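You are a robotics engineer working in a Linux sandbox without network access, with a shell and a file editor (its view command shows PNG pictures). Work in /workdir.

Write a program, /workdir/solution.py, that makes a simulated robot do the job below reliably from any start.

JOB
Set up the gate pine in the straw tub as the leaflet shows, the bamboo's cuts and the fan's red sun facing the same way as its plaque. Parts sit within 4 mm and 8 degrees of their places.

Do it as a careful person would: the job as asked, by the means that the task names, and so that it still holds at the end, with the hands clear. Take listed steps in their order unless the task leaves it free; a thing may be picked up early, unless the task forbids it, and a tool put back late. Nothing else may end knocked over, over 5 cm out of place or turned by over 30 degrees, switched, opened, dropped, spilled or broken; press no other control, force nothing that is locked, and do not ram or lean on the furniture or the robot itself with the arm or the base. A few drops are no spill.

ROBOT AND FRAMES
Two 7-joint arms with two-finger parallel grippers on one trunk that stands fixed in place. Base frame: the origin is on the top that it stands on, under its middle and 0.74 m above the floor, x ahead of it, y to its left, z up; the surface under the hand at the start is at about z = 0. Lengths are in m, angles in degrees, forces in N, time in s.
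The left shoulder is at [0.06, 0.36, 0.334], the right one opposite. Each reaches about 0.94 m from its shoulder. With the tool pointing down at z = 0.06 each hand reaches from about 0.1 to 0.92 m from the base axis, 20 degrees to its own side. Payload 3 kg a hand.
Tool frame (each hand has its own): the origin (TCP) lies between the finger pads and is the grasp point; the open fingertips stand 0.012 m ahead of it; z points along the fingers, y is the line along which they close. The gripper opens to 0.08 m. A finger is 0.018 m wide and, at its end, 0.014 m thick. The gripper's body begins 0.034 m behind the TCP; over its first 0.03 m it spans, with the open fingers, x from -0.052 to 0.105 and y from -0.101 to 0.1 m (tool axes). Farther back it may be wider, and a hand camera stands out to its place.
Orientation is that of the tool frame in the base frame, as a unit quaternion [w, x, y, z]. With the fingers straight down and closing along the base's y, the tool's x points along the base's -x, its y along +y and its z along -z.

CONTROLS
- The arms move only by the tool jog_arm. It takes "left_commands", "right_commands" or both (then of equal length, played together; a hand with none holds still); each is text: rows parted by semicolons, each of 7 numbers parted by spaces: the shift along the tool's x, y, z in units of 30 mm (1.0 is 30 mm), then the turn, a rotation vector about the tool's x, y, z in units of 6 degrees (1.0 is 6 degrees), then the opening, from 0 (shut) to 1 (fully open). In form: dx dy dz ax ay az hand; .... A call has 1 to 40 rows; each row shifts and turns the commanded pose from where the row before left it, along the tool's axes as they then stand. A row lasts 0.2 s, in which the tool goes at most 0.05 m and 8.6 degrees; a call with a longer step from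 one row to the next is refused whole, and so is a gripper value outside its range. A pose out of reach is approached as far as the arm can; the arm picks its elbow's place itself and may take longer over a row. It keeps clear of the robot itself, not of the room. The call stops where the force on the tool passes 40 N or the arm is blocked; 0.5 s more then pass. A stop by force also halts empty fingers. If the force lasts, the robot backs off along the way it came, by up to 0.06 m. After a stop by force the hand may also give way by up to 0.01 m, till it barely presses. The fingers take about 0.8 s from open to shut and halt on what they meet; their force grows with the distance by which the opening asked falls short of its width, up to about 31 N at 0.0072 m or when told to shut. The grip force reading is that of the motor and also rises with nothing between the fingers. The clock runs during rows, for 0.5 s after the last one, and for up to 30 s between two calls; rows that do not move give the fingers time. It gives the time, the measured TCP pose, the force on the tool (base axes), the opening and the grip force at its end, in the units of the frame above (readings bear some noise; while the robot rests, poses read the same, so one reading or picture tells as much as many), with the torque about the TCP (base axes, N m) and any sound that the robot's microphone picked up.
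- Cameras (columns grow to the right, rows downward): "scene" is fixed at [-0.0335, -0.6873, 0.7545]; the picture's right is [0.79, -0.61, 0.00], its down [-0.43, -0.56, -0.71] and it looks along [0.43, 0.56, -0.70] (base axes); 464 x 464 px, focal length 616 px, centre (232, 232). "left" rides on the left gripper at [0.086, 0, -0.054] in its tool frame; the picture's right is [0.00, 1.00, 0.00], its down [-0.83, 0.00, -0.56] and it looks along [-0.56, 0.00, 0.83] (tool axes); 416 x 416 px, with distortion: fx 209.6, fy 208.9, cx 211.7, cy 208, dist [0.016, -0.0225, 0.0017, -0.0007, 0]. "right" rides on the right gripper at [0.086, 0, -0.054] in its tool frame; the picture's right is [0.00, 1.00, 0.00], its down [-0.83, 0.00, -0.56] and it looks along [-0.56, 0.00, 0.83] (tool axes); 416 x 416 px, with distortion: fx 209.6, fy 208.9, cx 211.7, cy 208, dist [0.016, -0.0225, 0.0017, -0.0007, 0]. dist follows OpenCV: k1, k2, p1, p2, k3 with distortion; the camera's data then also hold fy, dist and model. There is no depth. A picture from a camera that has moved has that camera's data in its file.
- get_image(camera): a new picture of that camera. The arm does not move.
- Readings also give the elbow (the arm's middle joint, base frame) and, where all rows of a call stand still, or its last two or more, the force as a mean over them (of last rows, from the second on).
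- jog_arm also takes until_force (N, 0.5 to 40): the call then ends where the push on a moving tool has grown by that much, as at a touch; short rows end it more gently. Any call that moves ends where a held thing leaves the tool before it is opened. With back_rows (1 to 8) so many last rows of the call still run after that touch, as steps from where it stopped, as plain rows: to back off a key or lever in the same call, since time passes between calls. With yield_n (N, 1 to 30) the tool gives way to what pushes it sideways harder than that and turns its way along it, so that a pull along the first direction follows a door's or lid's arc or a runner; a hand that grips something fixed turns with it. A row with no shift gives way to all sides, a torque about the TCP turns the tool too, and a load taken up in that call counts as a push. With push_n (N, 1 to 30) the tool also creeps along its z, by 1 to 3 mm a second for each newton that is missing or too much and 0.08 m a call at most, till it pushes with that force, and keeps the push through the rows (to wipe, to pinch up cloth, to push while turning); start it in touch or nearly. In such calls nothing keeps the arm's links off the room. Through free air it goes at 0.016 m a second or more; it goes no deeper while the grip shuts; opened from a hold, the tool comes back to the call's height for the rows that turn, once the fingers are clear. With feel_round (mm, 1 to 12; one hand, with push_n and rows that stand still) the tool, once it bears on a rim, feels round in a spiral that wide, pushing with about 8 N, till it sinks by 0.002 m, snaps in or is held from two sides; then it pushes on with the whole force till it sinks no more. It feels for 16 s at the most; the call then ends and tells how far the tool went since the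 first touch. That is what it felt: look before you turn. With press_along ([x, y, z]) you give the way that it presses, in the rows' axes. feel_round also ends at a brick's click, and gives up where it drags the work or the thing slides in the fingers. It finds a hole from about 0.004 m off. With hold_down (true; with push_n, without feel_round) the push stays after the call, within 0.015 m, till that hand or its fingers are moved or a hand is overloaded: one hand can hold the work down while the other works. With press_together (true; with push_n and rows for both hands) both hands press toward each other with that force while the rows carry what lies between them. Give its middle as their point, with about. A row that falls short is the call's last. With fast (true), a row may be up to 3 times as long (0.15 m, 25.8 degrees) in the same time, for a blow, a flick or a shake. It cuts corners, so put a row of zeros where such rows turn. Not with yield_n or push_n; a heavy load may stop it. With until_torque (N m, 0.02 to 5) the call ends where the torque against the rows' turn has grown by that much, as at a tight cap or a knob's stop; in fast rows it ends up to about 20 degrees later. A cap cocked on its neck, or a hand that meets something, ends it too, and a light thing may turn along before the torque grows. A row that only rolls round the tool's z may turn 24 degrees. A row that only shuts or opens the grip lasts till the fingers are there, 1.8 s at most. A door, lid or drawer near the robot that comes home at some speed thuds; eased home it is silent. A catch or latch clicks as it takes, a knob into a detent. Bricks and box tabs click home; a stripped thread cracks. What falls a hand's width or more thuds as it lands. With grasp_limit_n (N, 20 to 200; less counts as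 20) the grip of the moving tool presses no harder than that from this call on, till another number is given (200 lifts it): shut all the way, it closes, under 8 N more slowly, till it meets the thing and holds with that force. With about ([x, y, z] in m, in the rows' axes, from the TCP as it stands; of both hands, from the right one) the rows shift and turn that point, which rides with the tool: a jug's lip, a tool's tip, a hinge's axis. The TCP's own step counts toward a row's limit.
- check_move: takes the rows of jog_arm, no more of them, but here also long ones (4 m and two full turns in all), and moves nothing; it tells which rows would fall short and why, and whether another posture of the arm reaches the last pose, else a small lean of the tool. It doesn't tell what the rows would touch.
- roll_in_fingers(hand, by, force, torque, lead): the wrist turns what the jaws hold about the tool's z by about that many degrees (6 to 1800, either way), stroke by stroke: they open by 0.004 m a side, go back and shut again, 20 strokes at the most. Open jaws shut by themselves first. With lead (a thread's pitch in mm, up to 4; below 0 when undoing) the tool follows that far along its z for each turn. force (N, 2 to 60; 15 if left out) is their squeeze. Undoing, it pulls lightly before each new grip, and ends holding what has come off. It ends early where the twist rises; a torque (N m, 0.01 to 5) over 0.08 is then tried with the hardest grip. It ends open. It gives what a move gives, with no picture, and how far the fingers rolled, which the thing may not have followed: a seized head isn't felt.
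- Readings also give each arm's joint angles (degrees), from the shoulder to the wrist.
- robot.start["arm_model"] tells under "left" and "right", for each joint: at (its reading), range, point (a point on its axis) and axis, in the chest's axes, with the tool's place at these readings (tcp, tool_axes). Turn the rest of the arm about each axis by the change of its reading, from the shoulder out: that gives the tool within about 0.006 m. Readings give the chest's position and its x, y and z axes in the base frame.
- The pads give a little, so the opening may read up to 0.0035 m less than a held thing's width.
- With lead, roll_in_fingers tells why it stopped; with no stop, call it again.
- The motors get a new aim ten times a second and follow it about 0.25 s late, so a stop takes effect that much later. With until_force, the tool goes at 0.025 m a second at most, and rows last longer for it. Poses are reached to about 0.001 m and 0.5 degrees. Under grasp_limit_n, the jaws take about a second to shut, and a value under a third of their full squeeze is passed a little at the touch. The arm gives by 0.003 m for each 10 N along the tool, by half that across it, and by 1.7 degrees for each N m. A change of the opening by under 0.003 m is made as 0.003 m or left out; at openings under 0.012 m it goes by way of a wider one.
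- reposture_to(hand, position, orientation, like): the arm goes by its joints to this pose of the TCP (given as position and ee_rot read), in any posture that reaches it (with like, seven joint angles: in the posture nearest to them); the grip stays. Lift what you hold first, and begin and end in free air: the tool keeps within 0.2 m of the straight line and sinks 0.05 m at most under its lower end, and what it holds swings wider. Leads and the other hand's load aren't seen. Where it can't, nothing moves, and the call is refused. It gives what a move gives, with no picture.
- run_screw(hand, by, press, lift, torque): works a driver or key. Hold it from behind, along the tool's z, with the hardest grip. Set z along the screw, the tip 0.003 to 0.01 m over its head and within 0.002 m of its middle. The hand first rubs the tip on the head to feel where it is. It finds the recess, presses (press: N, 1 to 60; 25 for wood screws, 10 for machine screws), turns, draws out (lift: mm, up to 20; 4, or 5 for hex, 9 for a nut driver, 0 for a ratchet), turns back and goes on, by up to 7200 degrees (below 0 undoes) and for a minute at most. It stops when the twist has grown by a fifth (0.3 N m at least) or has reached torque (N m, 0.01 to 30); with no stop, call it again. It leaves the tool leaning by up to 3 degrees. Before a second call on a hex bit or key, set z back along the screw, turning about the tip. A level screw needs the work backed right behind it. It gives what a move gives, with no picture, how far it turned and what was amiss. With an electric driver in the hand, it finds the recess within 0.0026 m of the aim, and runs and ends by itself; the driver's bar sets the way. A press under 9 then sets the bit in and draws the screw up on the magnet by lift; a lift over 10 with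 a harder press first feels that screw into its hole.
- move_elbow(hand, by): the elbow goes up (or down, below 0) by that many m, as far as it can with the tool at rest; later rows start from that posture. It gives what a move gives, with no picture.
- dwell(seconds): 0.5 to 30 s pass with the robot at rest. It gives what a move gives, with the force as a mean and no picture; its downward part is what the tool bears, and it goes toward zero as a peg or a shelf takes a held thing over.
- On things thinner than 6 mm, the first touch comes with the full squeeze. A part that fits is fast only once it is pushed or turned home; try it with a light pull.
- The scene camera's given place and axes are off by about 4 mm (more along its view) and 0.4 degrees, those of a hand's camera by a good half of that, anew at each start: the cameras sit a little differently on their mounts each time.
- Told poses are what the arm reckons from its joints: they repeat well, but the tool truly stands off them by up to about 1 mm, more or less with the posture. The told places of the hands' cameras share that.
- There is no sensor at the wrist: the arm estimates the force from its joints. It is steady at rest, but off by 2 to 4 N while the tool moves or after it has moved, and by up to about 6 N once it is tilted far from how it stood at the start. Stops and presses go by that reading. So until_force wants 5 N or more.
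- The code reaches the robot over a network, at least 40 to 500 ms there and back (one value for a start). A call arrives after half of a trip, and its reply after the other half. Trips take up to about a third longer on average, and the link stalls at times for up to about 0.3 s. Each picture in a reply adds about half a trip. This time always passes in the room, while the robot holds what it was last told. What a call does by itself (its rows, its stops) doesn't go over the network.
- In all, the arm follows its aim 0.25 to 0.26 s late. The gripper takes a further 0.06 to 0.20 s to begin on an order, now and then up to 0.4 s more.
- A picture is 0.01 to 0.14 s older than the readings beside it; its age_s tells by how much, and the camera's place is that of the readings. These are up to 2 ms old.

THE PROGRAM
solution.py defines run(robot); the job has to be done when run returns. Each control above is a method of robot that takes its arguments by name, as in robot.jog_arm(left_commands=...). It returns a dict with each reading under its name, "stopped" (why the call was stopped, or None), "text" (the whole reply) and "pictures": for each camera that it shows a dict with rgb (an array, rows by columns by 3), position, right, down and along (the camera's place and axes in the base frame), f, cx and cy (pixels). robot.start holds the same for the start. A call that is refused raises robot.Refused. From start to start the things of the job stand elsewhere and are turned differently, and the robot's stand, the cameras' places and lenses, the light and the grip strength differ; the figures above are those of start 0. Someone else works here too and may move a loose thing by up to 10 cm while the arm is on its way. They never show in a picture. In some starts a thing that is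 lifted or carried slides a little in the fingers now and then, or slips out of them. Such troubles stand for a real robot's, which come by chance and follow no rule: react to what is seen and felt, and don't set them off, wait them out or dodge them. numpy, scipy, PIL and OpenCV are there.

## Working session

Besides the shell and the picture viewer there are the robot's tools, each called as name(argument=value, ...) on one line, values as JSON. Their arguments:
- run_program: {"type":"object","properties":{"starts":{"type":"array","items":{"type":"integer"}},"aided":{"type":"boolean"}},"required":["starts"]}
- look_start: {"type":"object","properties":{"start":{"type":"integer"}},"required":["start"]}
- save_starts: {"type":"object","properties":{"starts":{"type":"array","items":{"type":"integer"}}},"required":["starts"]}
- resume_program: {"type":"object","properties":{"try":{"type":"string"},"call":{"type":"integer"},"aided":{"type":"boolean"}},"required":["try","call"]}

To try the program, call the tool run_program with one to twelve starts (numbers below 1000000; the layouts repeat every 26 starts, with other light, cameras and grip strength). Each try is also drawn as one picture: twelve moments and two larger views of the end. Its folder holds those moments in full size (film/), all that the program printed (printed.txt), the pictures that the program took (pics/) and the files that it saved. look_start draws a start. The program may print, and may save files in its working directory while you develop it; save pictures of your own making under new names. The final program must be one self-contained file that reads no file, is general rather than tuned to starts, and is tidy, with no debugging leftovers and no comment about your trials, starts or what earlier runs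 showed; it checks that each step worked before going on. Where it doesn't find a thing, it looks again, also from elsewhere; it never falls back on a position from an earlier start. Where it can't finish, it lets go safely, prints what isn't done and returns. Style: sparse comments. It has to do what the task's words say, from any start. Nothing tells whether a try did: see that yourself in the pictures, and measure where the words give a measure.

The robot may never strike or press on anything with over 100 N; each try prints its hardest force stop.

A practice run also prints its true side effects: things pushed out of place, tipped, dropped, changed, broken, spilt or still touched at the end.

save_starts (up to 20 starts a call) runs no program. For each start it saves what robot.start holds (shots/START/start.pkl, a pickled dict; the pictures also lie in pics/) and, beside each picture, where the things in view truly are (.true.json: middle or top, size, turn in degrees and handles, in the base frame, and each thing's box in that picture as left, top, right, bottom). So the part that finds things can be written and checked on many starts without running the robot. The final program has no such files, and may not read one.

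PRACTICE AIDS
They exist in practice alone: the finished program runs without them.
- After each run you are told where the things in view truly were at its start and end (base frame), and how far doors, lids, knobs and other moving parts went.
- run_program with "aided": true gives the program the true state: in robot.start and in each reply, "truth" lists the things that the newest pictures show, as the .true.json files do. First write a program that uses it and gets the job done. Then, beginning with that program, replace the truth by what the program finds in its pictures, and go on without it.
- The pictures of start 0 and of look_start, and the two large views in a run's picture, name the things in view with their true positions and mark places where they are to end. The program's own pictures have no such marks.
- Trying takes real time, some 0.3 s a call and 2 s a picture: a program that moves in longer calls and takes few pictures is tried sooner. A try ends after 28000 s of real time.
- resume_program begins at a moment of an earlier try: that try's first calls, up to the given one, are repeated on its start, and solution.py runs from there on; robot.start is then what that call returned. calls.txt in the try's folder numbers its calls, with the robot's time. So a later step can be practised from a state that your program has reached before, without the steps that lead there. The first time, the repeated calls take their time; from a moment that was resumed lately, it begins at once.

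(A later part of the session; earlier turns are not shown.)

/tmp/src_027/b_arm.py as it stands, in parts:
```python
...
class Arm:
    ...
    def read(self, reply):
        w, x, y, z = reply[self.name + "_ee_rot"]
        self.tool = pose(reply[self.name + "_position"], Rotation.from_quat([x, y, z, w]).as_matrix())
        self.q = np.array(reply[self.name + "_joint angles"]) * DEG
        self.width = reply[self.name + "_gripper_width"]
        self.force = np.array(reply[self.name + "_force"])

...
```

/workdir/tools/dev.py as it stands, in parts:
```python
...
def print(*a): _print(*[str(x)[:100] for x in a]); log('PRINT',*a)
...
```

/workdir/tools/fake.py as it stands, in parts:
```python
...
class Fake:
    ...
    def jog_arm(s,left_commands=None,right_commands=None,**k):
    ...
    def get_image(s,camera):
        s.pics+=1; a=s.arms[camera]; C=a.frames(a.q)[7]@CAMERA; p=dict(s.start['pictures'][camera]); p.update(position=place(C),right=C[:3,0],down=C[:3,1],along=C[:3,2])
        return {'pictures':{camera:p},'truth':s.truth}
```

View /workdir/view/a.png

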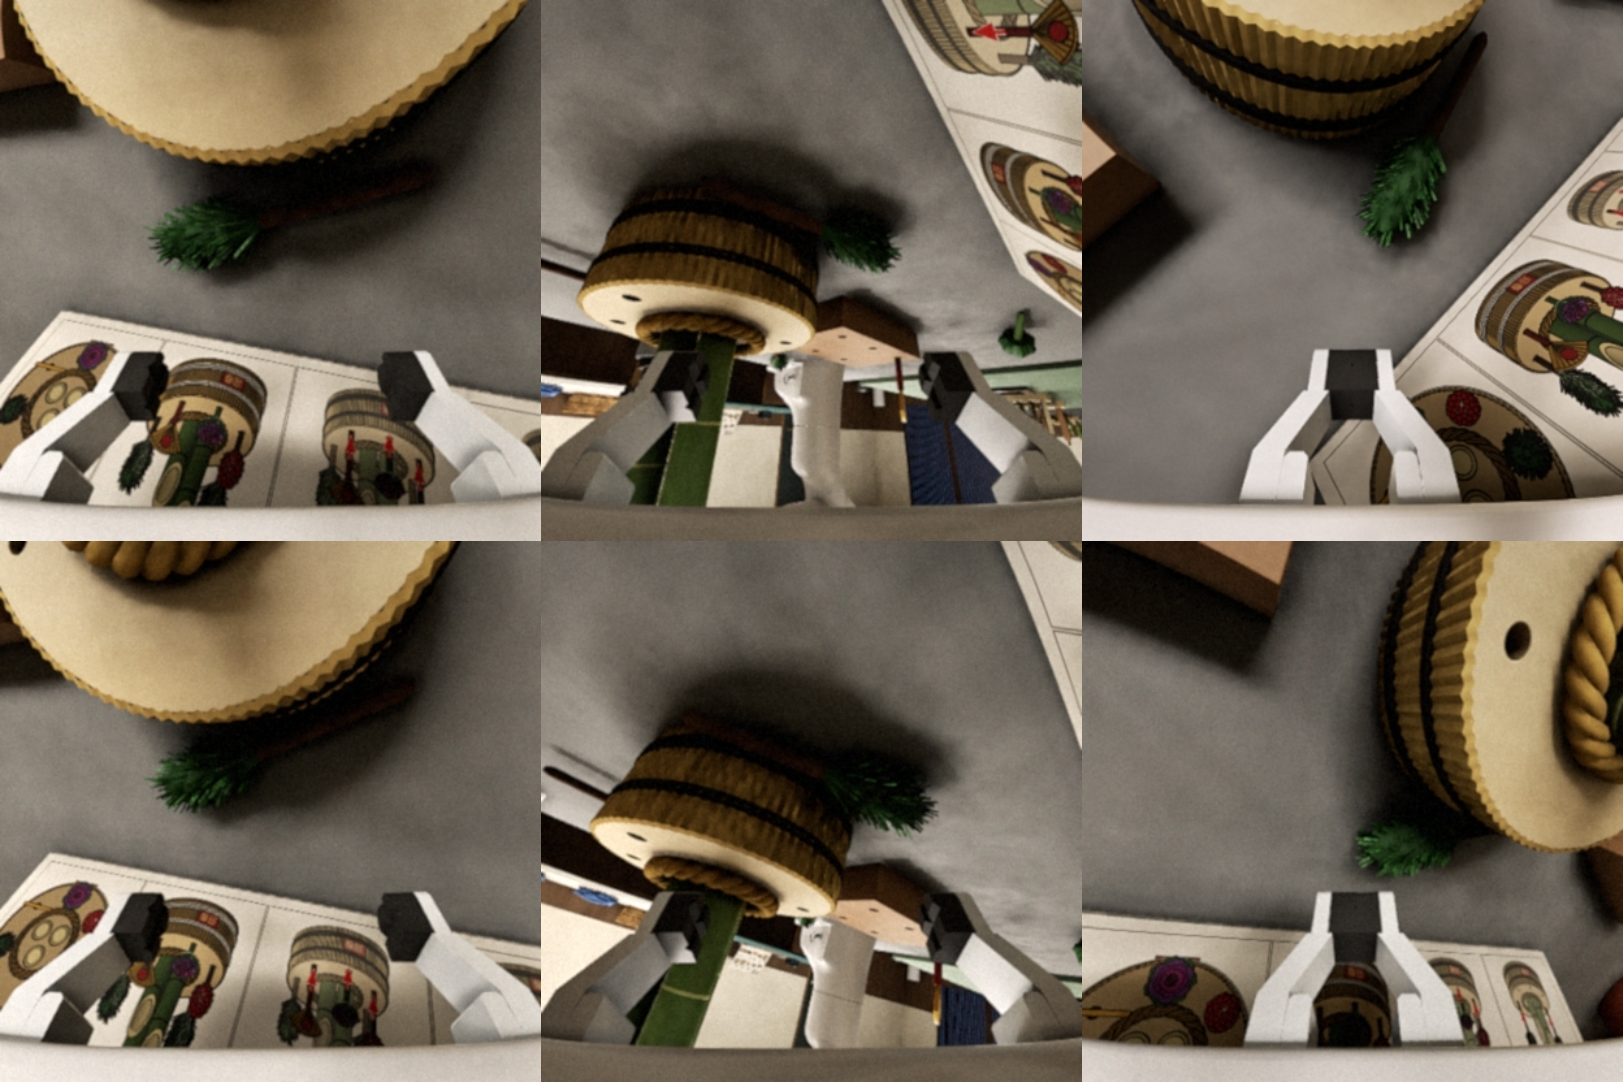

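```bash
cd /workdir; grep -n "^ *34[2345]" runs/030_start215/calls.txt | cut -c1-900; grep "^##" runs/030_start223/spy.txt | grep -n -i "pole\|misfit" | cut -c1-190 | head -70; cat tools/mk.sh; sed -n 1,200p tools/dev.py
```

```text
342:342 810.3 s get_image
343:343 814.2 s jog_arm
344:344 817.2 s jog_arm
345:345 821.1 s jog_arm
7:## find pole stand q0.60 e[0.3, 1.1, -0.0] t0.0 y0.5
10:## find tall pole q0.47 e[0.8, -1.1, 5.6] t0.8 y0.2 !!!
11:## find medium pole q0.61 e[1.5, 0.2, 3.9] t1.1 y1.9
12:## find short pole q0.54 e[0.6, -0.4, 3.5] t0.6 y0.7
22:## poles ['e[-0.1, 1.2, 1.8] t0.2 y4.3 !!!', 'e[-1.2, 1.2, 1.2] t1.3 y3.8', 'e[0.4, 1.5, 1.6] t1.6 y9.7 !!!']
23:## ===== tall pole tall pole t=129
24:## fit tall pole [16, 17] NO q [0.66, 0.63] sd [1.12, 0.74, 0.5] 0.9 e[-0.3, 0.4, 2.0] t0.4 y1.5 tub 
25:## fit tall pole [16, 17, 18] ok q [0.66, 0.64, 0.82] sd [0.61, 0.63, 0.39] 0.7 e[-1.0, -0.0, 1.8] t0.3 y1.3 tub 
26:## plan_pick tall pole tall pole right price 2.0 at [0.0, 0.0, 204.0] lean 25 w28 cpu 2
29:## fit tall pole [22, 23, 21] ok q [0.75, 0.82, 0.73] sd [0.41, 0.44, 0.25] 0.6 e[-0.8, -1.6, 1.1] t0.2 y0.0 tub e[-0.4, -1.1, -0.5] t0.0 y-0.2
33:## fit tall pole [27, 28] ok q [0.68, 0.75] sd [0.56, 0.61, 0.24] 0.4 e[-1.0, -0.1, 1.0] t0.3 y0.3 tub e[-0.6, -0.3, -0.5] t0.0 y-0.4
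34:## misfit tall pole 0.16 [-1.5  0.7  0.5] 0.7
35:## plan_pick medium pole medium pole left price 2.7 at [0.0, 0.0, 150.0] lean 50 w28 cpu 2
36:## plan_pick short pole short pole left price 10.0 at [0.0, 0.0, 134.0] lean 50 w28 cpu 5
37:## plan_pick short pole short pole left price 8.5 at [0.0, 0.0, 134.0] lean 38 w28 cpu 7
38:## plan_pick medium pole medium pole left price 3.2 at [0.0, 0.0, 150.0] lean 50 w28 cpu 2
39:## ===== short pole short pole t=265
40:## fit short pole [29, 30] ok q [0.73, 0.56] sd [0.78, 0.67, 0.46] 0.5 e[-1.4, 0.3, 0.1] t1.3 y1.5 tub 
41:## plan_pick short pole short pole left price 8.5 at [0.0, 0.0, 134.0] lean 38 w28 cpu 6
45:## fit short pole [34, 35, 33] ok q [0.72, 0.75, 0.58] sd [0.37, 0.41, 0.35] 0.5 e[-0.6, -0.6, 0.8] t-0.0 y0.2 tub 
50:## fit short pole [40, 41, 39] ok q [0.64, 0.85, 0.55] sd [0.4, 0.47, 0.23] 0.5 e[0.1, -1.2, 0.3] t0.4 y0.4 tub e[0.5, -0.7, -0.5] t0.0 y-0.4
55:## fit short pole [45, 46] ok q [0.56, 0.47] sd [0.68, 0.55, 0.2] 0.5 e[-0.4, 0.8, 1.3] t0.6 y0.5 tub e[0.7, 0.5, -0.5] t0.0 y-0.5
56:## misfit short pole 0.51 [-1.4  1.1  0.8] -4.1
57:## ===== medium pole medium pole t=460
58:## fit medium pole [47, 48] ok q [0.7, 0.76] sd [0.66, 0.65, 0.42] 0.6 e[-0.2, -0.8, 0.7] t0.4 y0.6 tub 
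59:## plan_pick medium pole medium pole left price 3.3 at [0.0, 0.0, 150.0] lean 50 w28 cpu 1
62:## fit medium pole [52, 53, 51] ok q [0.49, 0.53, 0.14] sd [0.61, 0.51, 0.38] 1.0 e[-0.3, -0.4, 0.6] t0.4 y1.4 tub e[-0.1, -0.2, -0.5] t0.0 y-0.4
66:## fit medium pole [57, 58] ok q [0.7, 0.73] sd [0.59, 0.7, 0.24] 0.4 e[-0.4, -0.2, 0.5] t0.4 y0.0 tub e[-0.3, -0.3, -0.5] t0.0 y-0.4
67:## misfit medium pole 0.19 [ 1.8 -0.5  0.5] -1.5
85:## misfit ring 0.89 [ 2.7 -2.4  0.5] -0.1
90:## misfit ring 0.37 [-1.   1.1  0.1] -0.2
105:## misfit pine 0.25 [0.4 1.2 5.5] 0.4
116:## misfit pine 0.33 [-0.2  0.1  7.4] -0.3
127:## misfit fan 0.14 [ 0.6 -0.1 -0.1] -1.1
138:## misfit cabbage 0.17 [-0.1 -2.   0.3] 0.0
149:## misfit berry 0.18 [ 0.8 -0.8  0.7] -0.1
150:## ===== tall pole tall pole t=1404
151:## fit tall pole [142, 143] ok q [0.65, 0.75] sd [0.83, 0.66, 0.35] 0.6 e[2.3, -0.7, 1.0] t0.8 y1.6 tub e[0.9, -0.0, -0.5] t0.0 y-0.4
152:## misfit tall pole 0.31 [ 1.6 -3.   0.5] 2.0
153:## ===== medium pole medium pole t=1422
154:## fit medium pole [144, 145] ok q [0.61, 0.66] sd [0.64, 0.78, 0.38] 0.8 e[-0.2, 0.8, 0.6] t1.3 y-0.5 tub e[0.4, -0.7, -0.5] t0.0 y-0.5
155:## misfit medium pole 0.27 [0.9 3.3 0.6] -2.0
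156:## ===== short pole short pole t=1437
157:## fit short pole [146, 147] ok q [0.61, 0.67] sd [0.85, 0.6, 0.29] 0.4 e[-1.0, -0.2, 1.2] t1.3 y-0.2 tub e[0.7, 0.6, -0.5] t0.0 y-0.6
158:## misfit short pole 0.57 [-3.3 -1.   0.7] -4.6
162:## misfit ring 0.42 [ 0.   1.7 -0.7] -0.2
165:## misfit pine 0.13 [0.7 0.8 2.9] 0.1
168:## misfit pine 0.56 [ 1.   0.7 12.4] -0.3
171:## misfit berry 0.17 [ 0.5 -1.3  1. ] -0.1
174:## misfit cabbage 0.13 [ 1.4 -1.1  0.3] 0.1
177:## misfit fan 0.24 [-1.7 -1.1  0.6] -0.8
#!/bin/bash
# mk.sh        -> solution.py with dev logging;  mk.sh final -> clean;  mk.sh FILE -> dev plus FILE
cd /workdir; cat src/a_geom.py src/b_arm.py src/c_things.py src/d_vision.py src/e_cell.py src/e_look.py src/f_grasp.py src/g_job.py > solution.py
[ "$1" = final ] || cat tools/truth.py tools/dev.py $1 >> solution.py
python3 -c "import ast;ast.parse(open('/workdir/solution.py').read())"


# ================================================================ dev only
import pickle, time
LOG=[]; _print=print
class Spy:
    def __init__(s,r): s.r=r; s.start=r.start; s.Refused=r.Refused; s.f=open('spy.txt','w'); s.n=0; s.now=None; s.truth=merge_truth([],r.start.get('truth')); s.t=0
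    def __getattr__(s,name):
        def call(**k):
            short={a:(v if not isinstance(v,str) or len(v)<60 else '%d rows'%(v.count(';')+1)) for a,v in k.items() if a not in('position','orientation')}
            if 'like' in short: short['like']=np.round(short['like']).astype(int).tolist()
            try: r=getattr(s.r,name)(**k)
            except s.Refused as e: s.f.write(f'- {name} {short} REFUSED {e}\n'); raise
            s.n+=1; h=k.get('hand') or ('left' if 'left_commands' in k else 'right')
            if name=='get_image':
                s.pic=r['pictures'][k['camera']]; s.now=r.get('truth'); more='shot %d'%len(LOG)
                for t in s.now or []:
                    o=[x for x in s.truth if x['name']==t['name']]
                    if o and t['name'] in NAMES and NAMES[t['name']]!=STATE['part'] and min(length(np.array(x['centre'])-t['centre']) for x in o)>.004 and (t['name']!='pine sprig' or len(o)>1):
                        s.f.write(f"## MOVED {t['name']} {o[0]['centre']} {o[0]['yaw']} -> {t['centre']} {t['yaw']} {t['tilt']}\n")
                s.truth=merge_truth(s.truth,s.now)
            else:
                s.t=r['time_s']; more=f"t={r['time_s']} p={r[h+'_position']} q={np.round(r[h+'_joint angles']).astype(int).tolist()} w={r[h+'_gripper_width']} F={r[h+'_force']} {r.get('sound') or ''} {(r['stopped'] or '')[:110]}"
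                more+=' '.join(str(v)[:120] for a,v in r.items() if 'out of reach' in a or 'sound' in a or 'heard' in a)
            s.f.write(f'{s.n} {name} {short} {more}\n'+('## FEEL '+str(r['stopped'])[28:90]+'\n' if 'feel_round' in k else '')); s.f.flush(); return r
        return call
SPY=[]; STATE={'part':None,'tag':[]}
def log(*a): SPY[0].f.write('## '+' '.join(map(str,a))+'\n'); SPY[0].f.flush()
def print(*a): _print(*[str(x)[:100] for x in a]); log('PRINT',*a)
def err(t,truth=None):
    e=err_vs(t,truth or SPY[0].now or []) if t.pose is not None else None
    return '?' if e is None else f"e{e[0].round(1).tolist()} t{e[1]:.1f} y{e[2]:.1f}"+(' !!!' if length(e[0])>5 or abs(e[1])>4 or abs(e[2])>4 and t.pose[2,2]>.9 else '')
def wrap_method(name,after=None,before=None):
    f=getattr(Job,name)
    def g(self,*a,**k):
        if before: before(self,*a,**k)
        STATE['tag'].append(name); t=time.process_time()
        try: r=f(self,*a,**k)
        finally: STATE['tag'].pop()
        STATE['cpu']=time.process_time()-t
        if after: after(self,r,*a,**k)
        return r
    setattr(Job,name,g)
def _pre_snap(c,arm): STATE['things']=[(t.kind,t.pose,t.lost,[a.name for a in c.arms if a.held is t],t.hole) for t in c.things]
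def _snap(c,shot,arm):
    shot.k=len(LOG); pic=dict(SPY[0].pic); pic['rgb']=cv2.imencode('.png',pic['rgb'])[1]
    LOG.append(dict(tag='/'.join(STATE['tag']),part=STATE['part'],arm=arm.name,pic=pic,truth=list(SPY[0].truth),now=SPY[0].now,tool={a.name:a.tool for a in c.arms},q={a.name:a.q for a in c.arms},width={a.name:a.width for a in c.arms},eye={a.name:a.eye for a in c.arms},things=STATE['things']))
    for t in shot.news: log('NEWS',t.kind,err(t))
wrap_method('snap',_snap,_pre_snap)
_adjust=adjust
def adjust(*a,**k):
    STATE['doubt']=r=_adjust(*a,**k); return r
def _fit(c,r,part,shots):
    d=np.sqrt(np.diag(STATE['doubt'][0]))
    log('fit',part.kind,[s.k for s in shots],'ok' if r else 'NO','q',[round(float(quality(part,[s])),2) for s in shots],'sd',(d[:3]*1000).round(2).tolist(),round(d[5]/DEG,1),err(part),'tub',err(c.tub) if len(STATE['doubt'])>1 else '')
wrap_method('fit',_fit)
wrap_method('find',lambda c,r,t,shots: log('find',t.kind,'LOST' if t.lost else 'q%.2f'%quality(t,shots),place(t.pose).round(3) if t.kind=='corner' and not t.lost else err(t,SPY[0].truth)))
wrap_method('sort_poles',lambda c,r,shots: log('poles',[err(c.the(k),SPY[0].truth) for k in POLES]))
wrap_method('calibrate',lambda c,r: log('calibrated',err(c.tub),[(place(a.eye)*1000).round(1).tolist() for a in c.arms]))
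def _way(w): return w and f"{w.arm.name} price {w.price:.1f} at {np.round(place(w.grip)*1000).tolist()} lean {np.arccos(np.clip(-w.grip[2,2],-1,1))/DEG:.0f} w{w.width*1000:.0f}"
wrap_method('plan_pick',lambda c,r,p: log('plan_pick',p.kind,p.hole,_way(r),'cpu %.0f'%STATE['cpu']))
wrap_method('plan_place',lambda c,r,a,*t: log('plan_place',_way(r),'again' if t else ''))
wrap_method('plan_handover',lambda c,r,a: log('plan_handover',r and (_way(r.way),round(r.price,1)),'cpu %.0f'%STATE['cpu']))
wrap_method('plan_nudge',lambda c,r,p,sh: log('plan_nudge','short %.1f'%(sh*1000),r and (r.arm.name,round(r.price,1)),((place(p.pose)-place(c.seat(p)))*1000).round(1)))
wrap_method('plan_room',lambda c,r,p,t: log('SHOVE',r[0] and (r[0].kind,r[1].arm.name,round(r[1].price,1),place(r[1].track[1]).round(3),(place(r[1].track[3])-place(r[1].track[1])).round(3))))
wrap_method('snugly',lambda c,r,f,p,d: c.leeway<1 and log('SNUG',getattr(p,'kind',None) or p.name,round(r.price,1)))
wrap_method('gauge',lambda c,r,a: log('gauge %.1f'%(r*1000)))
wrap_method('slippage',lambda c,r,a: log('slippage %.1f'%(r*1000),err(a.held)))
wrap_method('misfit',lambda c,r,p: r<5 and log('misfit',p.kind,'%.2f'%r,(place(inverse(c.seat(p))@p.pose)*1000).round(1),round(heading(inverse(c.seat(p))@p.pose)/DEG,1)))
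def _install(c,p,*a): STATE['part']=p.kind; log('=====',p.kind,p.hole,'t=%.0f'%SPY[0].t)
wrap_method('install',None,_install)
wrap_method('within_a_jog',lambda c,r,a,t: r or log('NOJOG'))
for _n in('locate','confirm','insert','hand_over','nudge','put_down','fetch','overview','survey','carry_on'): wrap_method(_n,None,(lambda n:lambda c,*a:n in('insert','hand_over','nudge','put_down','overview') and log(n))(_n))
_run=run
def run(robot):
    SPY[:]=[Spy(robot)]; t=time.time()
    try: _run(SPY[0])
    finally:
        log('END real %.0f cpu %.0f pics %d'%(time.time()-t,time.process_time(),len(LOG))); pickle.dump(dict(log=LOG,start=robot.start),open('data.pkl','wb'))
wrap_method('resurvey',None,lambda c: log('PRINT resurvey'))
```

```bash
cd /workdir; cp solution.py /tmp/solution_030.py; python3 - <<'E'
exec(open('/workdir/tools/off.py').read())
print(open('/workdir/runs/030_start215/calls.txt').read()[:300])
E
cat > solution.py <<'E'
import numpy as np, cv2
from scipy.spatial.transform import Rotation
def run(robot):
    r=robot.start
    w,x,y,z=r['right_ee_rot']; R=Rotation.from_quat([x,y,z,w]).as_matrix()
    d=R.T@np.array([-0.006,0.034,0]); d=d/np.linalg.norm(d)*0.003/0.03
    for k in range(14):
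        r=robot.jog_arm(right_commands='%f %f %f 0 0 0 0'%tuple(d),until_force=12)
        print(k,r['right_position'],r['right_force'],r['right_ft_torque'],r['right_elbow'],r['stopped'])
        if r['stopped'] or k in(6,9):
            for c in('scene','right','left'):
                p=robot.get_image(camera=c)['pictures'][c]
            if r['stopped']: print(r['text']); break
E
```

```text
1 1.1 s jog_arm
2 2.3 s jog_arm
3 4.4 s reposture_to
4 7.7 s reposture_to
5 10.1 s reposture_to
6 10.3 s get_image
7 14.8 s reposture_to
8 14.9 s get_image
9 18.4 s reposture_to
10 21.4 s reposture_to
11 21.5 s get_image
12 24.9 s reposture_to
13 27.7 s reposture_to
14 27.9 s get_image
15 32.6 s rep
```

resume_program(try="030_start215", call=343, aided=true)

```text
start 215: the program ran to its end; ended at 828 s after 20 calls; force stops 0; side effects: pine pine1 is still touched; picture: runs/031_start215/film.png
truly, at the start (base frame, m): straw tub middle [0.347, 0.09, 0.038], turned -90.0 degrees; tall bamboo pole middle [0.432, 0.366, 0.125], turned -81.0 degrees; medium bamboo pole middle [0.408, 0.316, 0.108], turned -156.0 degrees; short bamboo pole middle [0.456, 0.415, 0.09], turned -96.0 degrees; straw rope ring middle [0.216, 0.345, 0.007], turned -62.0 degrees; pine sprig middle [0.465, 0.084, 0.019], turned 17.0 degrees; pine sprig middle [0.11, -0.178, 0.019], turned -45.0 degrees; berry sprig middle [0.228, 0.186, 0.018], turned 0.0 degrees; ornamental cabbage middle [0.521, -0.274, 0.014], turned -15.0 degrees; gold fan middle [0.36, -0.22, 0.069], turned -115.0 degrees; leaflet middle [0.658, 0.097, 0.133], turned -91.0 degrees; pole stand middle [0.432, 0.366, 0.02], turned -116.0 degrees; twine ball middle [0.66, -0.41, 0.035], turned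 -90.0 degrees; sprig stand middle [0.32, -0.15, 0.021], turned -90.0 degrees
truly, at the end (base frame, m): straw tub middle [0.347, 0.09, 0.038], turned -90.0 degrees; tall bamboo pole middle [0.371, 0.09, 0.147], turned -91.0 degrees; medium bamboo pole middle [0.34, 0.107, 0.13], turned -90.0 degrees; short bamboo pole middle [0.339, 0.072, 0.112], turned -90.0 degrees; straw rope ring middle [0.35, 0.091, 0.082], turned 80.0 degrees; pine sprig middle [0.458, 0.113, 0.018], turned 21.0 degrees; pine sprig middle [0.11, -0.178, 0.019], turned -45.0 degrees; berry sprig middle [0.228, 0.186, 0.018], turned 0.0 degrees; ornamental cabbage middle [0.521, -0.274, 0.014], turned -15.0 degrees; gold fan middle [0.36, -0.22, 0.069], turned -115.0 degrees; leaflet middle [0.658, 0.097, 0.133], turned -91.0 degrees; sprig stand middle [0.32, -0.15, 0.021], turned -90.0 degrees; pole stand middle [0.432, 0.366, 0.02], turned -116.0 degrees
0 [0.4902, -0.012, 0.0292] [-2.8, -1.0, -0.2] [0.17, -0.14, -0.46] [0.296, -0.2758, 0.5439] None
1 [0.4901, -0.0091, 0.0293] [-1.7, -1.2, -0.5] [0.19, -0.06, -0.4] [0.2962, -0.2749, 0.543] None
2 [0.4897, -0.0068, 0.0293] [-1.2, -2.6, -0.3] [0.34, -0.09, -0.47] [0.2961, -0.2741, 0.5429] None
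3 [0.4893, -0.0038, 0.0295] [-0.8, -1.2, -0.3] [0.19, -0.05, -0.38] [0.2961, -0.2719, 0.5421] None
4 [0.4889, -0.0005, 0.0295] [-1.8, -0.9, 1.1] [0.07, -0.13, -0.51] [0.296, -0.271, 0.5419] None
5 [0.4885, 0.0024, 0.0297] [-0.7, -2.0, 1.3] [0.25, -0.03, -0.56] [0.296, -0.27, 0.541] None
6 [0.4875, 0.006, 0.0299] [-3.0, -2.4, -0.9] [0.34, -0.22, -0.59] [0.296, -0.2679, 0.5409] None
7 [0.4872, 0.0079, 0.0302] [-0.5, -3.1, 0.9] [0.32, -0.02, -0.41] [0.2961, -0.2681, 0.5401] None
8 [0.4874, 0.0103, 0.0302] [0.0, -4.6, 1.7] [0.36, 0.07, -0.4] [0.2959, -0.2671, 0.5399] None
9 [0.487, 0.0131, 0.0303] [0.1, -3.9, 1.8] [0.35, 0.06, -0.42] [0.2958, -0.2661, 0.5392] None
10 [0.4862, 0.0161, 0.0307] [0.9, -2.8, 1.1] [0.42, 0.15, -0.39] [0.2959, -0.2641, 0.5389] None
11 [0.4855, 0.0195, 0.0308] [1.5, -2.1, 2.3] [0.29, 0.2, -0.34] [0.296, -0.2629, 0.5379] None
12 [0.4852, 0.0226, 0.0308] [-0.6, -3.4, 4.8] [0.22, 0.1, -0.36] [0.296, -0.2622, 0.5371] None
13 [0.4852, 0.0253, 0.0309] [0.3, -3.1, 4.9] [0.21, 0.22, -0.32] [0.2959, -0.26, 0.5369] None
```

```bash
cd /workdir; cp /tmp/solution_030.py solution.py; cat src/d_vision.py | sed -n 1,330p
```

```text
# ---------------------------------------------------------------- how the things look

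# Ranges of hue, saturation and brightness, and how well plain black passes for the colour.
COLOURS = {"red": ((-6, 9), (0.5, 2), (0, 300), 0.3),
           "clay": ((9, 18), (0.48, 0.75), (15, 200), 0),
           "bark": ((16, 27), (0.3, 0.65), (0, 160), 0.5),
           "wood": ((24, 33), (0.24, 0.58), (20, 300), 0),
           "straw": ((34, 46), (0.4, 0.8), (25, 300), 0),
           "cream": ((35, 62), (0.09, 0.37), (85, 300), 0),
           "bamboo": ((58, 98), (0.28, 0.7), (0, 300), 0.3),
           "leaf": ((98, 128), (0.26, 0.7), (0, 300), 0.4),
           "purple": ((-80, -22), (0.26, 0.8), (0, 300), 0.5),
           "paper": ((-180, 180), (-1, 0.09), (165, 300), 0),
           "grey": ((-180, 180), (-1, 0.13), (25, 300), 0)}

# Bits of outline. Each lies off its centre by the radii, square to its tangent and to the line of sight,
# and counts only where that direction has a share of more than "least" along "face",
# and the line of sight one of less than "steep" along the thing's z.
Marks = namedtuple("Marks", "colour centre tangent radii face least width sharp steep")


def marks(colour, centre, tangent, radii=0.0, face=0.0, least=-1.0, width=0.012, sharp=1.0):
    n = len(centre)
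    vectors = [np.broadcast_to(v, (n, 3)) for v in (centre, unit(tangent), np.add(radii, 1e-6), face)]
    return Marks(np.full(n, colour), *vectors, *(np.broadcast_to(v, n) for v in (least, width, sharp, 2.0)))


def joined(*groups):
    return Marks(*map(np.concatenate, zip(*groups)))


def both_ways(some):
    return joined(some, some._replace(tangent=-some.tangent))


def along(points):
    return np.roll(points, -1, 0) - np.roll(points, 1, 0)


def tube(colour, radius, low, high, step, **more):
    centres = np.linspace(low, high, int((high - low) / step) + 1)[:, None] * Z
    return both_ways(marks(colour, centres, Z, radius, width=radius, **more))


def blob(colour, height, radius, half, sharp=0.25):
    k = np.arange(30)
    ways = rot(2, 2.4 * k) @ rot(1, np.arccos(1 - (k + 0.5) / 15)) @ Z
    return marks(colour, 0 * ways + height * Z, ways, [radius, radius, half], sharp=sharp)


def rim(colour, points, up, tangents=None, **more):
    """The border of a flat face, which lies to the left of the points."""
    tangents = along(points) if tangents is None else tangents
    return marks(colour, points, tangents, face=unit(np.cross(tangents, up)), least=0.22, **more)


def ridge(colour, points, one, other, **more):
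    """The edge between two faces with these normals, while the one shows and the other is hidden."""
    face = unit(one + other)
    return marks(colour, points, np.cross(one, other), face=face, least=(face * one).sum(-1), **more)


def polygon(corners, step):
    """Points on the sides, and the sides' directions."""
    corners = np.array(corners, float)
    points, tangents = [], []
    for a, b in zip(corners, np.roll(corners, -1, 0)):
        n = int(length(b - a) / step) + 1
        points += list(a + (np.arange(n)[:, None] + 0.5) / n * (b - a))
        tangents += [unit(b - a)] * n
    return np.array(points), np.array(tangents)


def rectangle(x0, x1, y0, y1, step):
    return polygon([(x0, y0, 0), (x1, y0, 0), (x1, y1, 0), (x0, y1, 0)], step)


def stem_marks(colour, top):
    return joined(tube(colour, STEM_RADIUS - 0.0006, 0.007, top - 0.003, 0.005),
                  both_ways(ridge(colour, circle(0.003, n=8), circle(1, n=8), -Z, width=0.004)))


def pole_marks(whole):
    outward, slope = circle(1, n=28), CUT_HEIGHT / POLE_RADIUS / 2
    cut, bore = (r * (outward + slope * outward[:, 1:2] * Z) + (whole - CUT_HEIGHT / 2) * Z for r in (POLE_RADIUS, BORE_RADIUS))
    up = unit(np.array([0, -slope, 1]))
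    sides = tube("bamboo", POLE_RADIUS, 0.008, whole - 0.012, 0.009, face=Y)
    return joined(sides._replace(least=1 - 2 * (whole - sides.centre[:, 2]) / CUT_HEIGHT),
                  both_ways(ridge("bamboo", circle(POLE_RADIUS - 0.0015, n=16), circle(1, n=16), -Z)),
                  rim("cream", circle(POLE_RADIUS - 0.002, n=16)[::-1], -Z, sharp=0.0),
                  rim("cream", cut, up, width=0.002), rim("cream", bore[::-1], up, width=0.002),
                  ridge("bamboo", cut, outward, up, width=0.005))


def fan_marks():
    arc = rot(1, np.linspace(43, -43, 5) * DEG) @ (0.044 * Z) + 0.081 * Z
    points, tangents = polygon([(0.004, 0, 0.085), *arc, (-0.004, 0, 0.085)], 0.007)
    outward = np.cross(tangents, -Y)
    sun = circle(0.0095, n=24) @ rot(0, 90 * DEG).T + [0, -BLADE / 2, 0.11]
    faces = rim("red", sun, -Y, width=0.005), rim("straw", sun * [-0.6, -1, 1], Y, width=0.003, sharp=0.0)
    edges = [ridge("straw", (points + side * BLADE / 2)[:-2], outward[:-2], side, width=0.003) for side in (Y, -Y)]
    return joined(stem_marks("red", FAN_STEM), *faces, both_ways(joined(*edges)))


def tub_marks():
    holes = [hole + circle(BIG_HOLE, n=16) if name in POLES else hole + circle(SMALL_HOLE, n=12)
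             for name, hole in HOLES.items() if name != "ring"]
    return joined(rim("cream", circle(0.089, TUB_TOP, 30), Z, sharp=0.1),
                  *(rim("cream", hole[::-1], Z, width=0.005) for hole in holes))


def block_marks(solid):
    x, y, z = solid.half
    points, tangents = rectangle(-x, x, -y, y, 0.016)
    outward = np.cross(tangents, Z)
    return joined(both_ways(ridge("wood", points + 2 * z * Z, outward, Z)), ridge("wood", points, outward, -Z, sharp=0.5))


def marks_of(kind):
    if kind in POLES:
        return pole_marks(POLES[kind])
    if kind in SPRIGS:
        stem, whole, radius = SPRIGS[kind]
        if kind == "pine":  # the needles' tips hardly show
            whole, radius = whole - 0.005, radius - 0.0015
        head = blob(token_of(kind)[0], (stem + whole) / 2, radius - 0.0005, (whole - stem) / 2)
        stalk = stem_marks("bamboo" if kind == "cabbage" else "bark", stem)
        below = (stem + whole) / 2 - stalk.centre[:, 2]
        return joined(stalk._replace(steep=np.sqrt(np.maximum(1 - (radius / below) ** 2, 0))), head)
    if kind == "ring":
        rope = circle(RING_RADIUS, n=32)
        return both_ways(marks("straw", rope, along(rope), ROPE_RADIUS, width=0.004))
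    if kind == "leaflet":
        points, tangents = rectangle(-0.21, 0.21, 0, 0.297, 0.025)
        R = axes(LEAFLET_FACE)
        return rim("paper", apply(LEAFLET_FACE, points), R[:, 2], tangents @ R.T, width=0.007)
    if kind == "corner":
        points, tangents = rectangle(-0.7, 0, -1.2, 0, 0.03)
        keep = (points[:, :2] == 0).any(1)
        return rim("grey", points[keep], Z, tangents[keep], width=0.03)
    if kind == "pot":
        return joined(rim("clay", circle(0.08, 0.14, 24), Z), ridge("clay", circle(0.052, 0, 16), circle(1, n=16), -Z))
    if kind == "twine":
        return joined(*(blob("leaf", z, 0.036, 0.022) for z in (0.022, 0.052)))
    return fan_marks() if kind == "fan" else tub_marks() if kind == "tub" else block_marks(solids_of(kind)[0])


def token_of(kind):
    """A point of the thing that shows a telling colour from all sides."""
    if kind in POLES:
        return "bamboo", POLES[kind] / 2 * Z
    if kind in SPRIGS:
        return {"pine": "leaf", "berry": "red", "cabbage": "leaf purple"}[kind], sum(SPRIGS[kind][:2]) / 2 * Z
    colour, point = {"ring": ("straw", RING_RADIUS * X), "fan": ("straw", 0.105 * Z), "tub": ("cream", TUB_TOP * Z),
                     "leaflet": ("paper", (0, -0.04, 0.1)), "corner": ("grey", (-0.05, -0.05, 0)),
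                     "pot": ("clay", 0.07 * Z), "twine": ("leaf", 0.036 * Z)}.get(kind, ("wood", 0.04 * Z))
    return colour, np.array(point)


# ---------------------------------------------------------------- pictures

def band(value, span, soft):
    return np.clip(np.minimum(value - span[0], span[1] - value) / soft + 1, 0, 1)


def sample(image, u, v):
    u, v = (np.ascontiguousarray(c, np.float32).reshape(len(c), -1) for c in (u, v))
    return cv2.remap(image, u, v, cv2.INTER_LINEAR, borderMode=cv2.BORDER_REPLICATE)


def grey_gain(rgb):
    """Gains for the three colours that make the table grey."""
    smooth = cv2.blur(rgb[:len(rgb) * 2 // 3].astype(np.float32), (5, 5)).reshape(-1, 3) + 4
    smooth = smooth[(smooth[:, 1] > 50) & (smooth[:, 1] < 200)]
    casts, cast = np.log(smooth / smooth[:, 1:2]), np.zeros(3)
    for reach in (0.35, 0.2, 0.1, 0.06, 0.04):
        apart = length(casts - cast)
        cast = casts[apart <= max(reach, apart.min())].mean(0)
    return np.exp(-cast)


class Shot:
    """A picture from a hand's camera, and what of the robot was in the way."""

    def __init__(self, picture, arm, robot_solids, things):
        self.arm, self.things, self.drift = arm, things, np.eye(4)
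        self.told = pose(picture["position"], np.c_[picture["right"], picture["down"], picture["along"]])
        self.f = picture["f"]
        self.lens = np.array([[self.f, 0, picture["cx"]], [0, picture.get("fy", self.f), picture["cy"]], [0, 0, 1]])
        self.size = picture["rgb"].shape[1::-1]
        maps = cv2.initUndistortRectifyMap(self.lens, np.array(picture.get("dist", [0.0] * 5)), None, self.lens,
                                           self.size, cv2.CV_32FC1)
        rgb = cv2.remap(picture["rgb"].astype(np.float32), *maps, cv2.INTER_CUBIC, borderMode=cv2.BORDER_REPLICATE)
        rgb = np.clip(rgb, 0, 255)
        self.rgb = cv2.GaussianBlur((rgb * arm.gain ** (1 - (rgb / 255) ** 4)).astype(np.float32), (0, 0), 0.6)
        u, v = np.meshgrid(*(np.arange(0.5, n, 2) for n in self.size))
        self.rays = unit(np.stack([u, v, np.ones_like(u)], -1) @ np.linalg.inv(self.lens).T).astype(np.float32)
        self.shades, self.depths = {}, {}
        apart = [s for s in robot_solids if distance(self.eye, [s], 0.02) > 0.005]
        self.robot_depth = self.depth = self.depth_of(apart)
        self.robot_depth[[0, -1]] = self.robot_depth[:, [0, -1]] = 0

    @property
    def camera(self):
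        return self.told @ self.arm.eye @ self.drift

    @property
    def eye(self):
        return place(self.camera)

    def shade(self, colours):
        """For each pixel, how well it passes for one of the colours."""
        if colours not in self.shades:
            r, g, b = cv2.split(self.rgb)
            across, up, bright = r - (g + b) / 2, 0.866 * (g - b), self.rgb.max(-1)
            hue, chroma = np.arctan2(up, across) / DEG, np.hypot(across, up)
            fits = []
            for hues, saturations, brightness, black in map(COLOURS.get, colours.split()):
                fits += [band(hue, hues, 4 + 90 / (chroma + 2)) * band(chroma / (bright + 10), saturations, 0.07)
                         * band(bright, brightness, 25), black * band(bright, (-1, 9), 9)]
            self.shades[colours] = np.max(fits, axis=0).astype(np.float32)
        return self.shades[colours]

    def depth_of(self, solids):
        """At half the resolution, the distance to the first of the solids."""
        rays = self.rays.reshape(-1, 3)
        out = np.full(len(rays), 9, np.float32)
        for s in solids:
            local = (inverse(s.pose) @ self.camera).astype(np.float32)
            eye, far, reach = place(local), length(place(local)), length(s.half) + 0.003
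            live = np.flatnonzero(rays @ (-eye @ axes(local)) > (np.sqrt(far ** 2 - reach ** 2) if far > reach else -9))
            ways, t = axes(local) @ rays[live].T, np.full(len(live), max(far - reach, 0.005), np.float32)
            last = np.full(len(live), 9.0)
            for _ in range(30):
                d = solid_distance(s, eye[:, None] + ways * t)
                hit = d < 0.001
                out[live[hit]] = np.minimum(out[live[hit]], (t + d)[hit])
                on = ~hit & (d < last)
                live, ways, t, last = live[on], ways[:, on], (t + d)[on], d[on]
                if not len(live):
                    break
        return out.reshape(self.rays.shape[:2])

    def look_for(self, thing, alone=False):
        """Notes what hides the thing. Alone, it is also taken as hidden wherever a thing of its colour stands."""
        self.depth = self.robot_depth
        for other in self.things:
            if other is thing or other.lost or other.kind == "corner":
                continue
            if other not in self.depths or abs(self.depths[other][0] - other.pose).max() > 0.002:
                self.depths[other] = other.pose, self.depth_of(other.solids())
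            depth = self.depths[other][1]
            alike = alone and thing.colour.startswith(other.colour)
            self.depth = np.minimum(self.depth, np.where(depth < 9, 0, depth) if alike else depth)

    def pixels(self, seen):
        """Column and row of points in the camera's frame."""
        z = np.maximum(seen[..., 2], 1e-3)
        return self.lens[0, 0] * seen[..., 0] / z + self.lens[0, 2], self.lens[1, 1] * seen[..., 1] / z + self.lens[1, 2]

    def shows(self, seen):
        u, v = (np.clip(c / 2, 0, n - 1).astype(int) for c, n in zip(self.pixels(seen), self.depth.shape[::-1]))
        return (length(seen) < self.depth[v, u] + 0.002) & (seen[..., 2] > 0.02)

    def shades_at(self, colours, seen):
        """Shades at points that are given along the second axis for these colours."""
        u, v = self.pixels(seen)
        out = np.zeros(u.shape, np.float32)
        for name in np.unique(colours):
            some = colours == name
            out[:, some] = sample(self.shade(name), u[:, some], v[:, some])
        return out

    def outline(self, some, poses):
        """In the camera's frame: the marks' points and outward directions, and which of them can be seen."""
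        T = (inverse(self.camera) @ poses).astype(np.float32)
        centre, tangent, radii, face = (v.astype(np.float32) for v in some[1:5])
        sight = centre - place(inverse(T)).astype(np.float32)[..., None, :]
        outward = unit(np.cross(sight, tangent))
        points = apply(T, centre + radii * unit(radii * outward))
        valid = ((outward * face).sum(-1) > some.least) & (-sight[..., 2] < some.steep * length(sight)) & self.shows(points)
        return points, outward @ flip(axes(T)), valid


# ---------------------------------------------------------------- fitting

def agreement(some, poses, shots, blur):
    """For each pose, the sum of how well the marks lie on a border of their colour, and how many were in sight."""
    total, count = 0.0, 0.0
    spread = 0.3 + 0.7 * (np.arange(len(some.least)) * 0.618 % 1)
    for shot in shots:
        points, outward, valid = shot.outline(some, poses)
        step = np.maximum(blur * spread, 1.6 * points[..., 2] / shot.f).astype(np.float32)
        inside = shot.shades_at(some.colour, points - np.minimum(step, some.width)[..., None] * outward)
        outside = shot.shades_at(some.colour, points + step[..., None] * outward)
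        total = total + (valid * inside * (1 - 0.7 * outside)).sum(-1)
        count = count + valid.sum(-1)
    return total, count


def nudged(poses, pivots, change):
    """The poses shifted, and turned about the pivots, in their own axes."""
    return poses @ pose(pivots + change[..., :3], to_matrix(change[..., 3:])) @ pose(-pivots)


def scores(thing, poses, shots, blur):
    total, count = agreement(thing.marks, poses, shots, blur)
    return total - 0.3 * count


def lookalikes(thing, T, shot, n):
    """Poses in which the thing looks much the same in the picture as at T."""
    sight = unit(place(inverse(T) @ shot.camera) - thing.token)
    shift, turn = RNG.normal(size=(2, n, 1))
    return nudged(T, RNG.choice(thing.marks.centre, n), np.c_[0.012 * shift * sight, 0.25 * turn * unit(np.cross(sight, Z))])


def anneal(thing, shots, poses, spread, bonus=lambda poses: 0.0):
    """Breeds from the poses that agree best, in ever finer steps from the spread down; the best pose and its score."""
    size = max(length(np.ptp(thing.marks.centre, axis=0)), 0.05)
    turns = np.array([1.5, 1.5, 6 if thing.kind in POLES or thing.kind == "fan" else 2.5]) / size
    for shot in shots:
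        shot.look_for(thing, alone=True)
    for k, step in enumerate(np.geomspace(spread, 0.0012, 13)):
        score = scores(thing, poses, shots, 0.002 + step) + bonus(poses)
        order = np.argsort(-score)[:20]
        best = poses[order[0]], score[order[0]]
        change = RNG.normal(size=(220, 6)) * np.r_[1, 1, 1, turns] * step * thing.freedom
        change *= (RNG.random((220, 6)) < 0.5) * np.exp(RNG.normal(-0.3, 0.7, (220, 1)))
        poses = np.vstack([poses[order], nudged(poses[RNG.choice(order, 220)], RNG.choice(thing.marks.centre, 220), change)])
```

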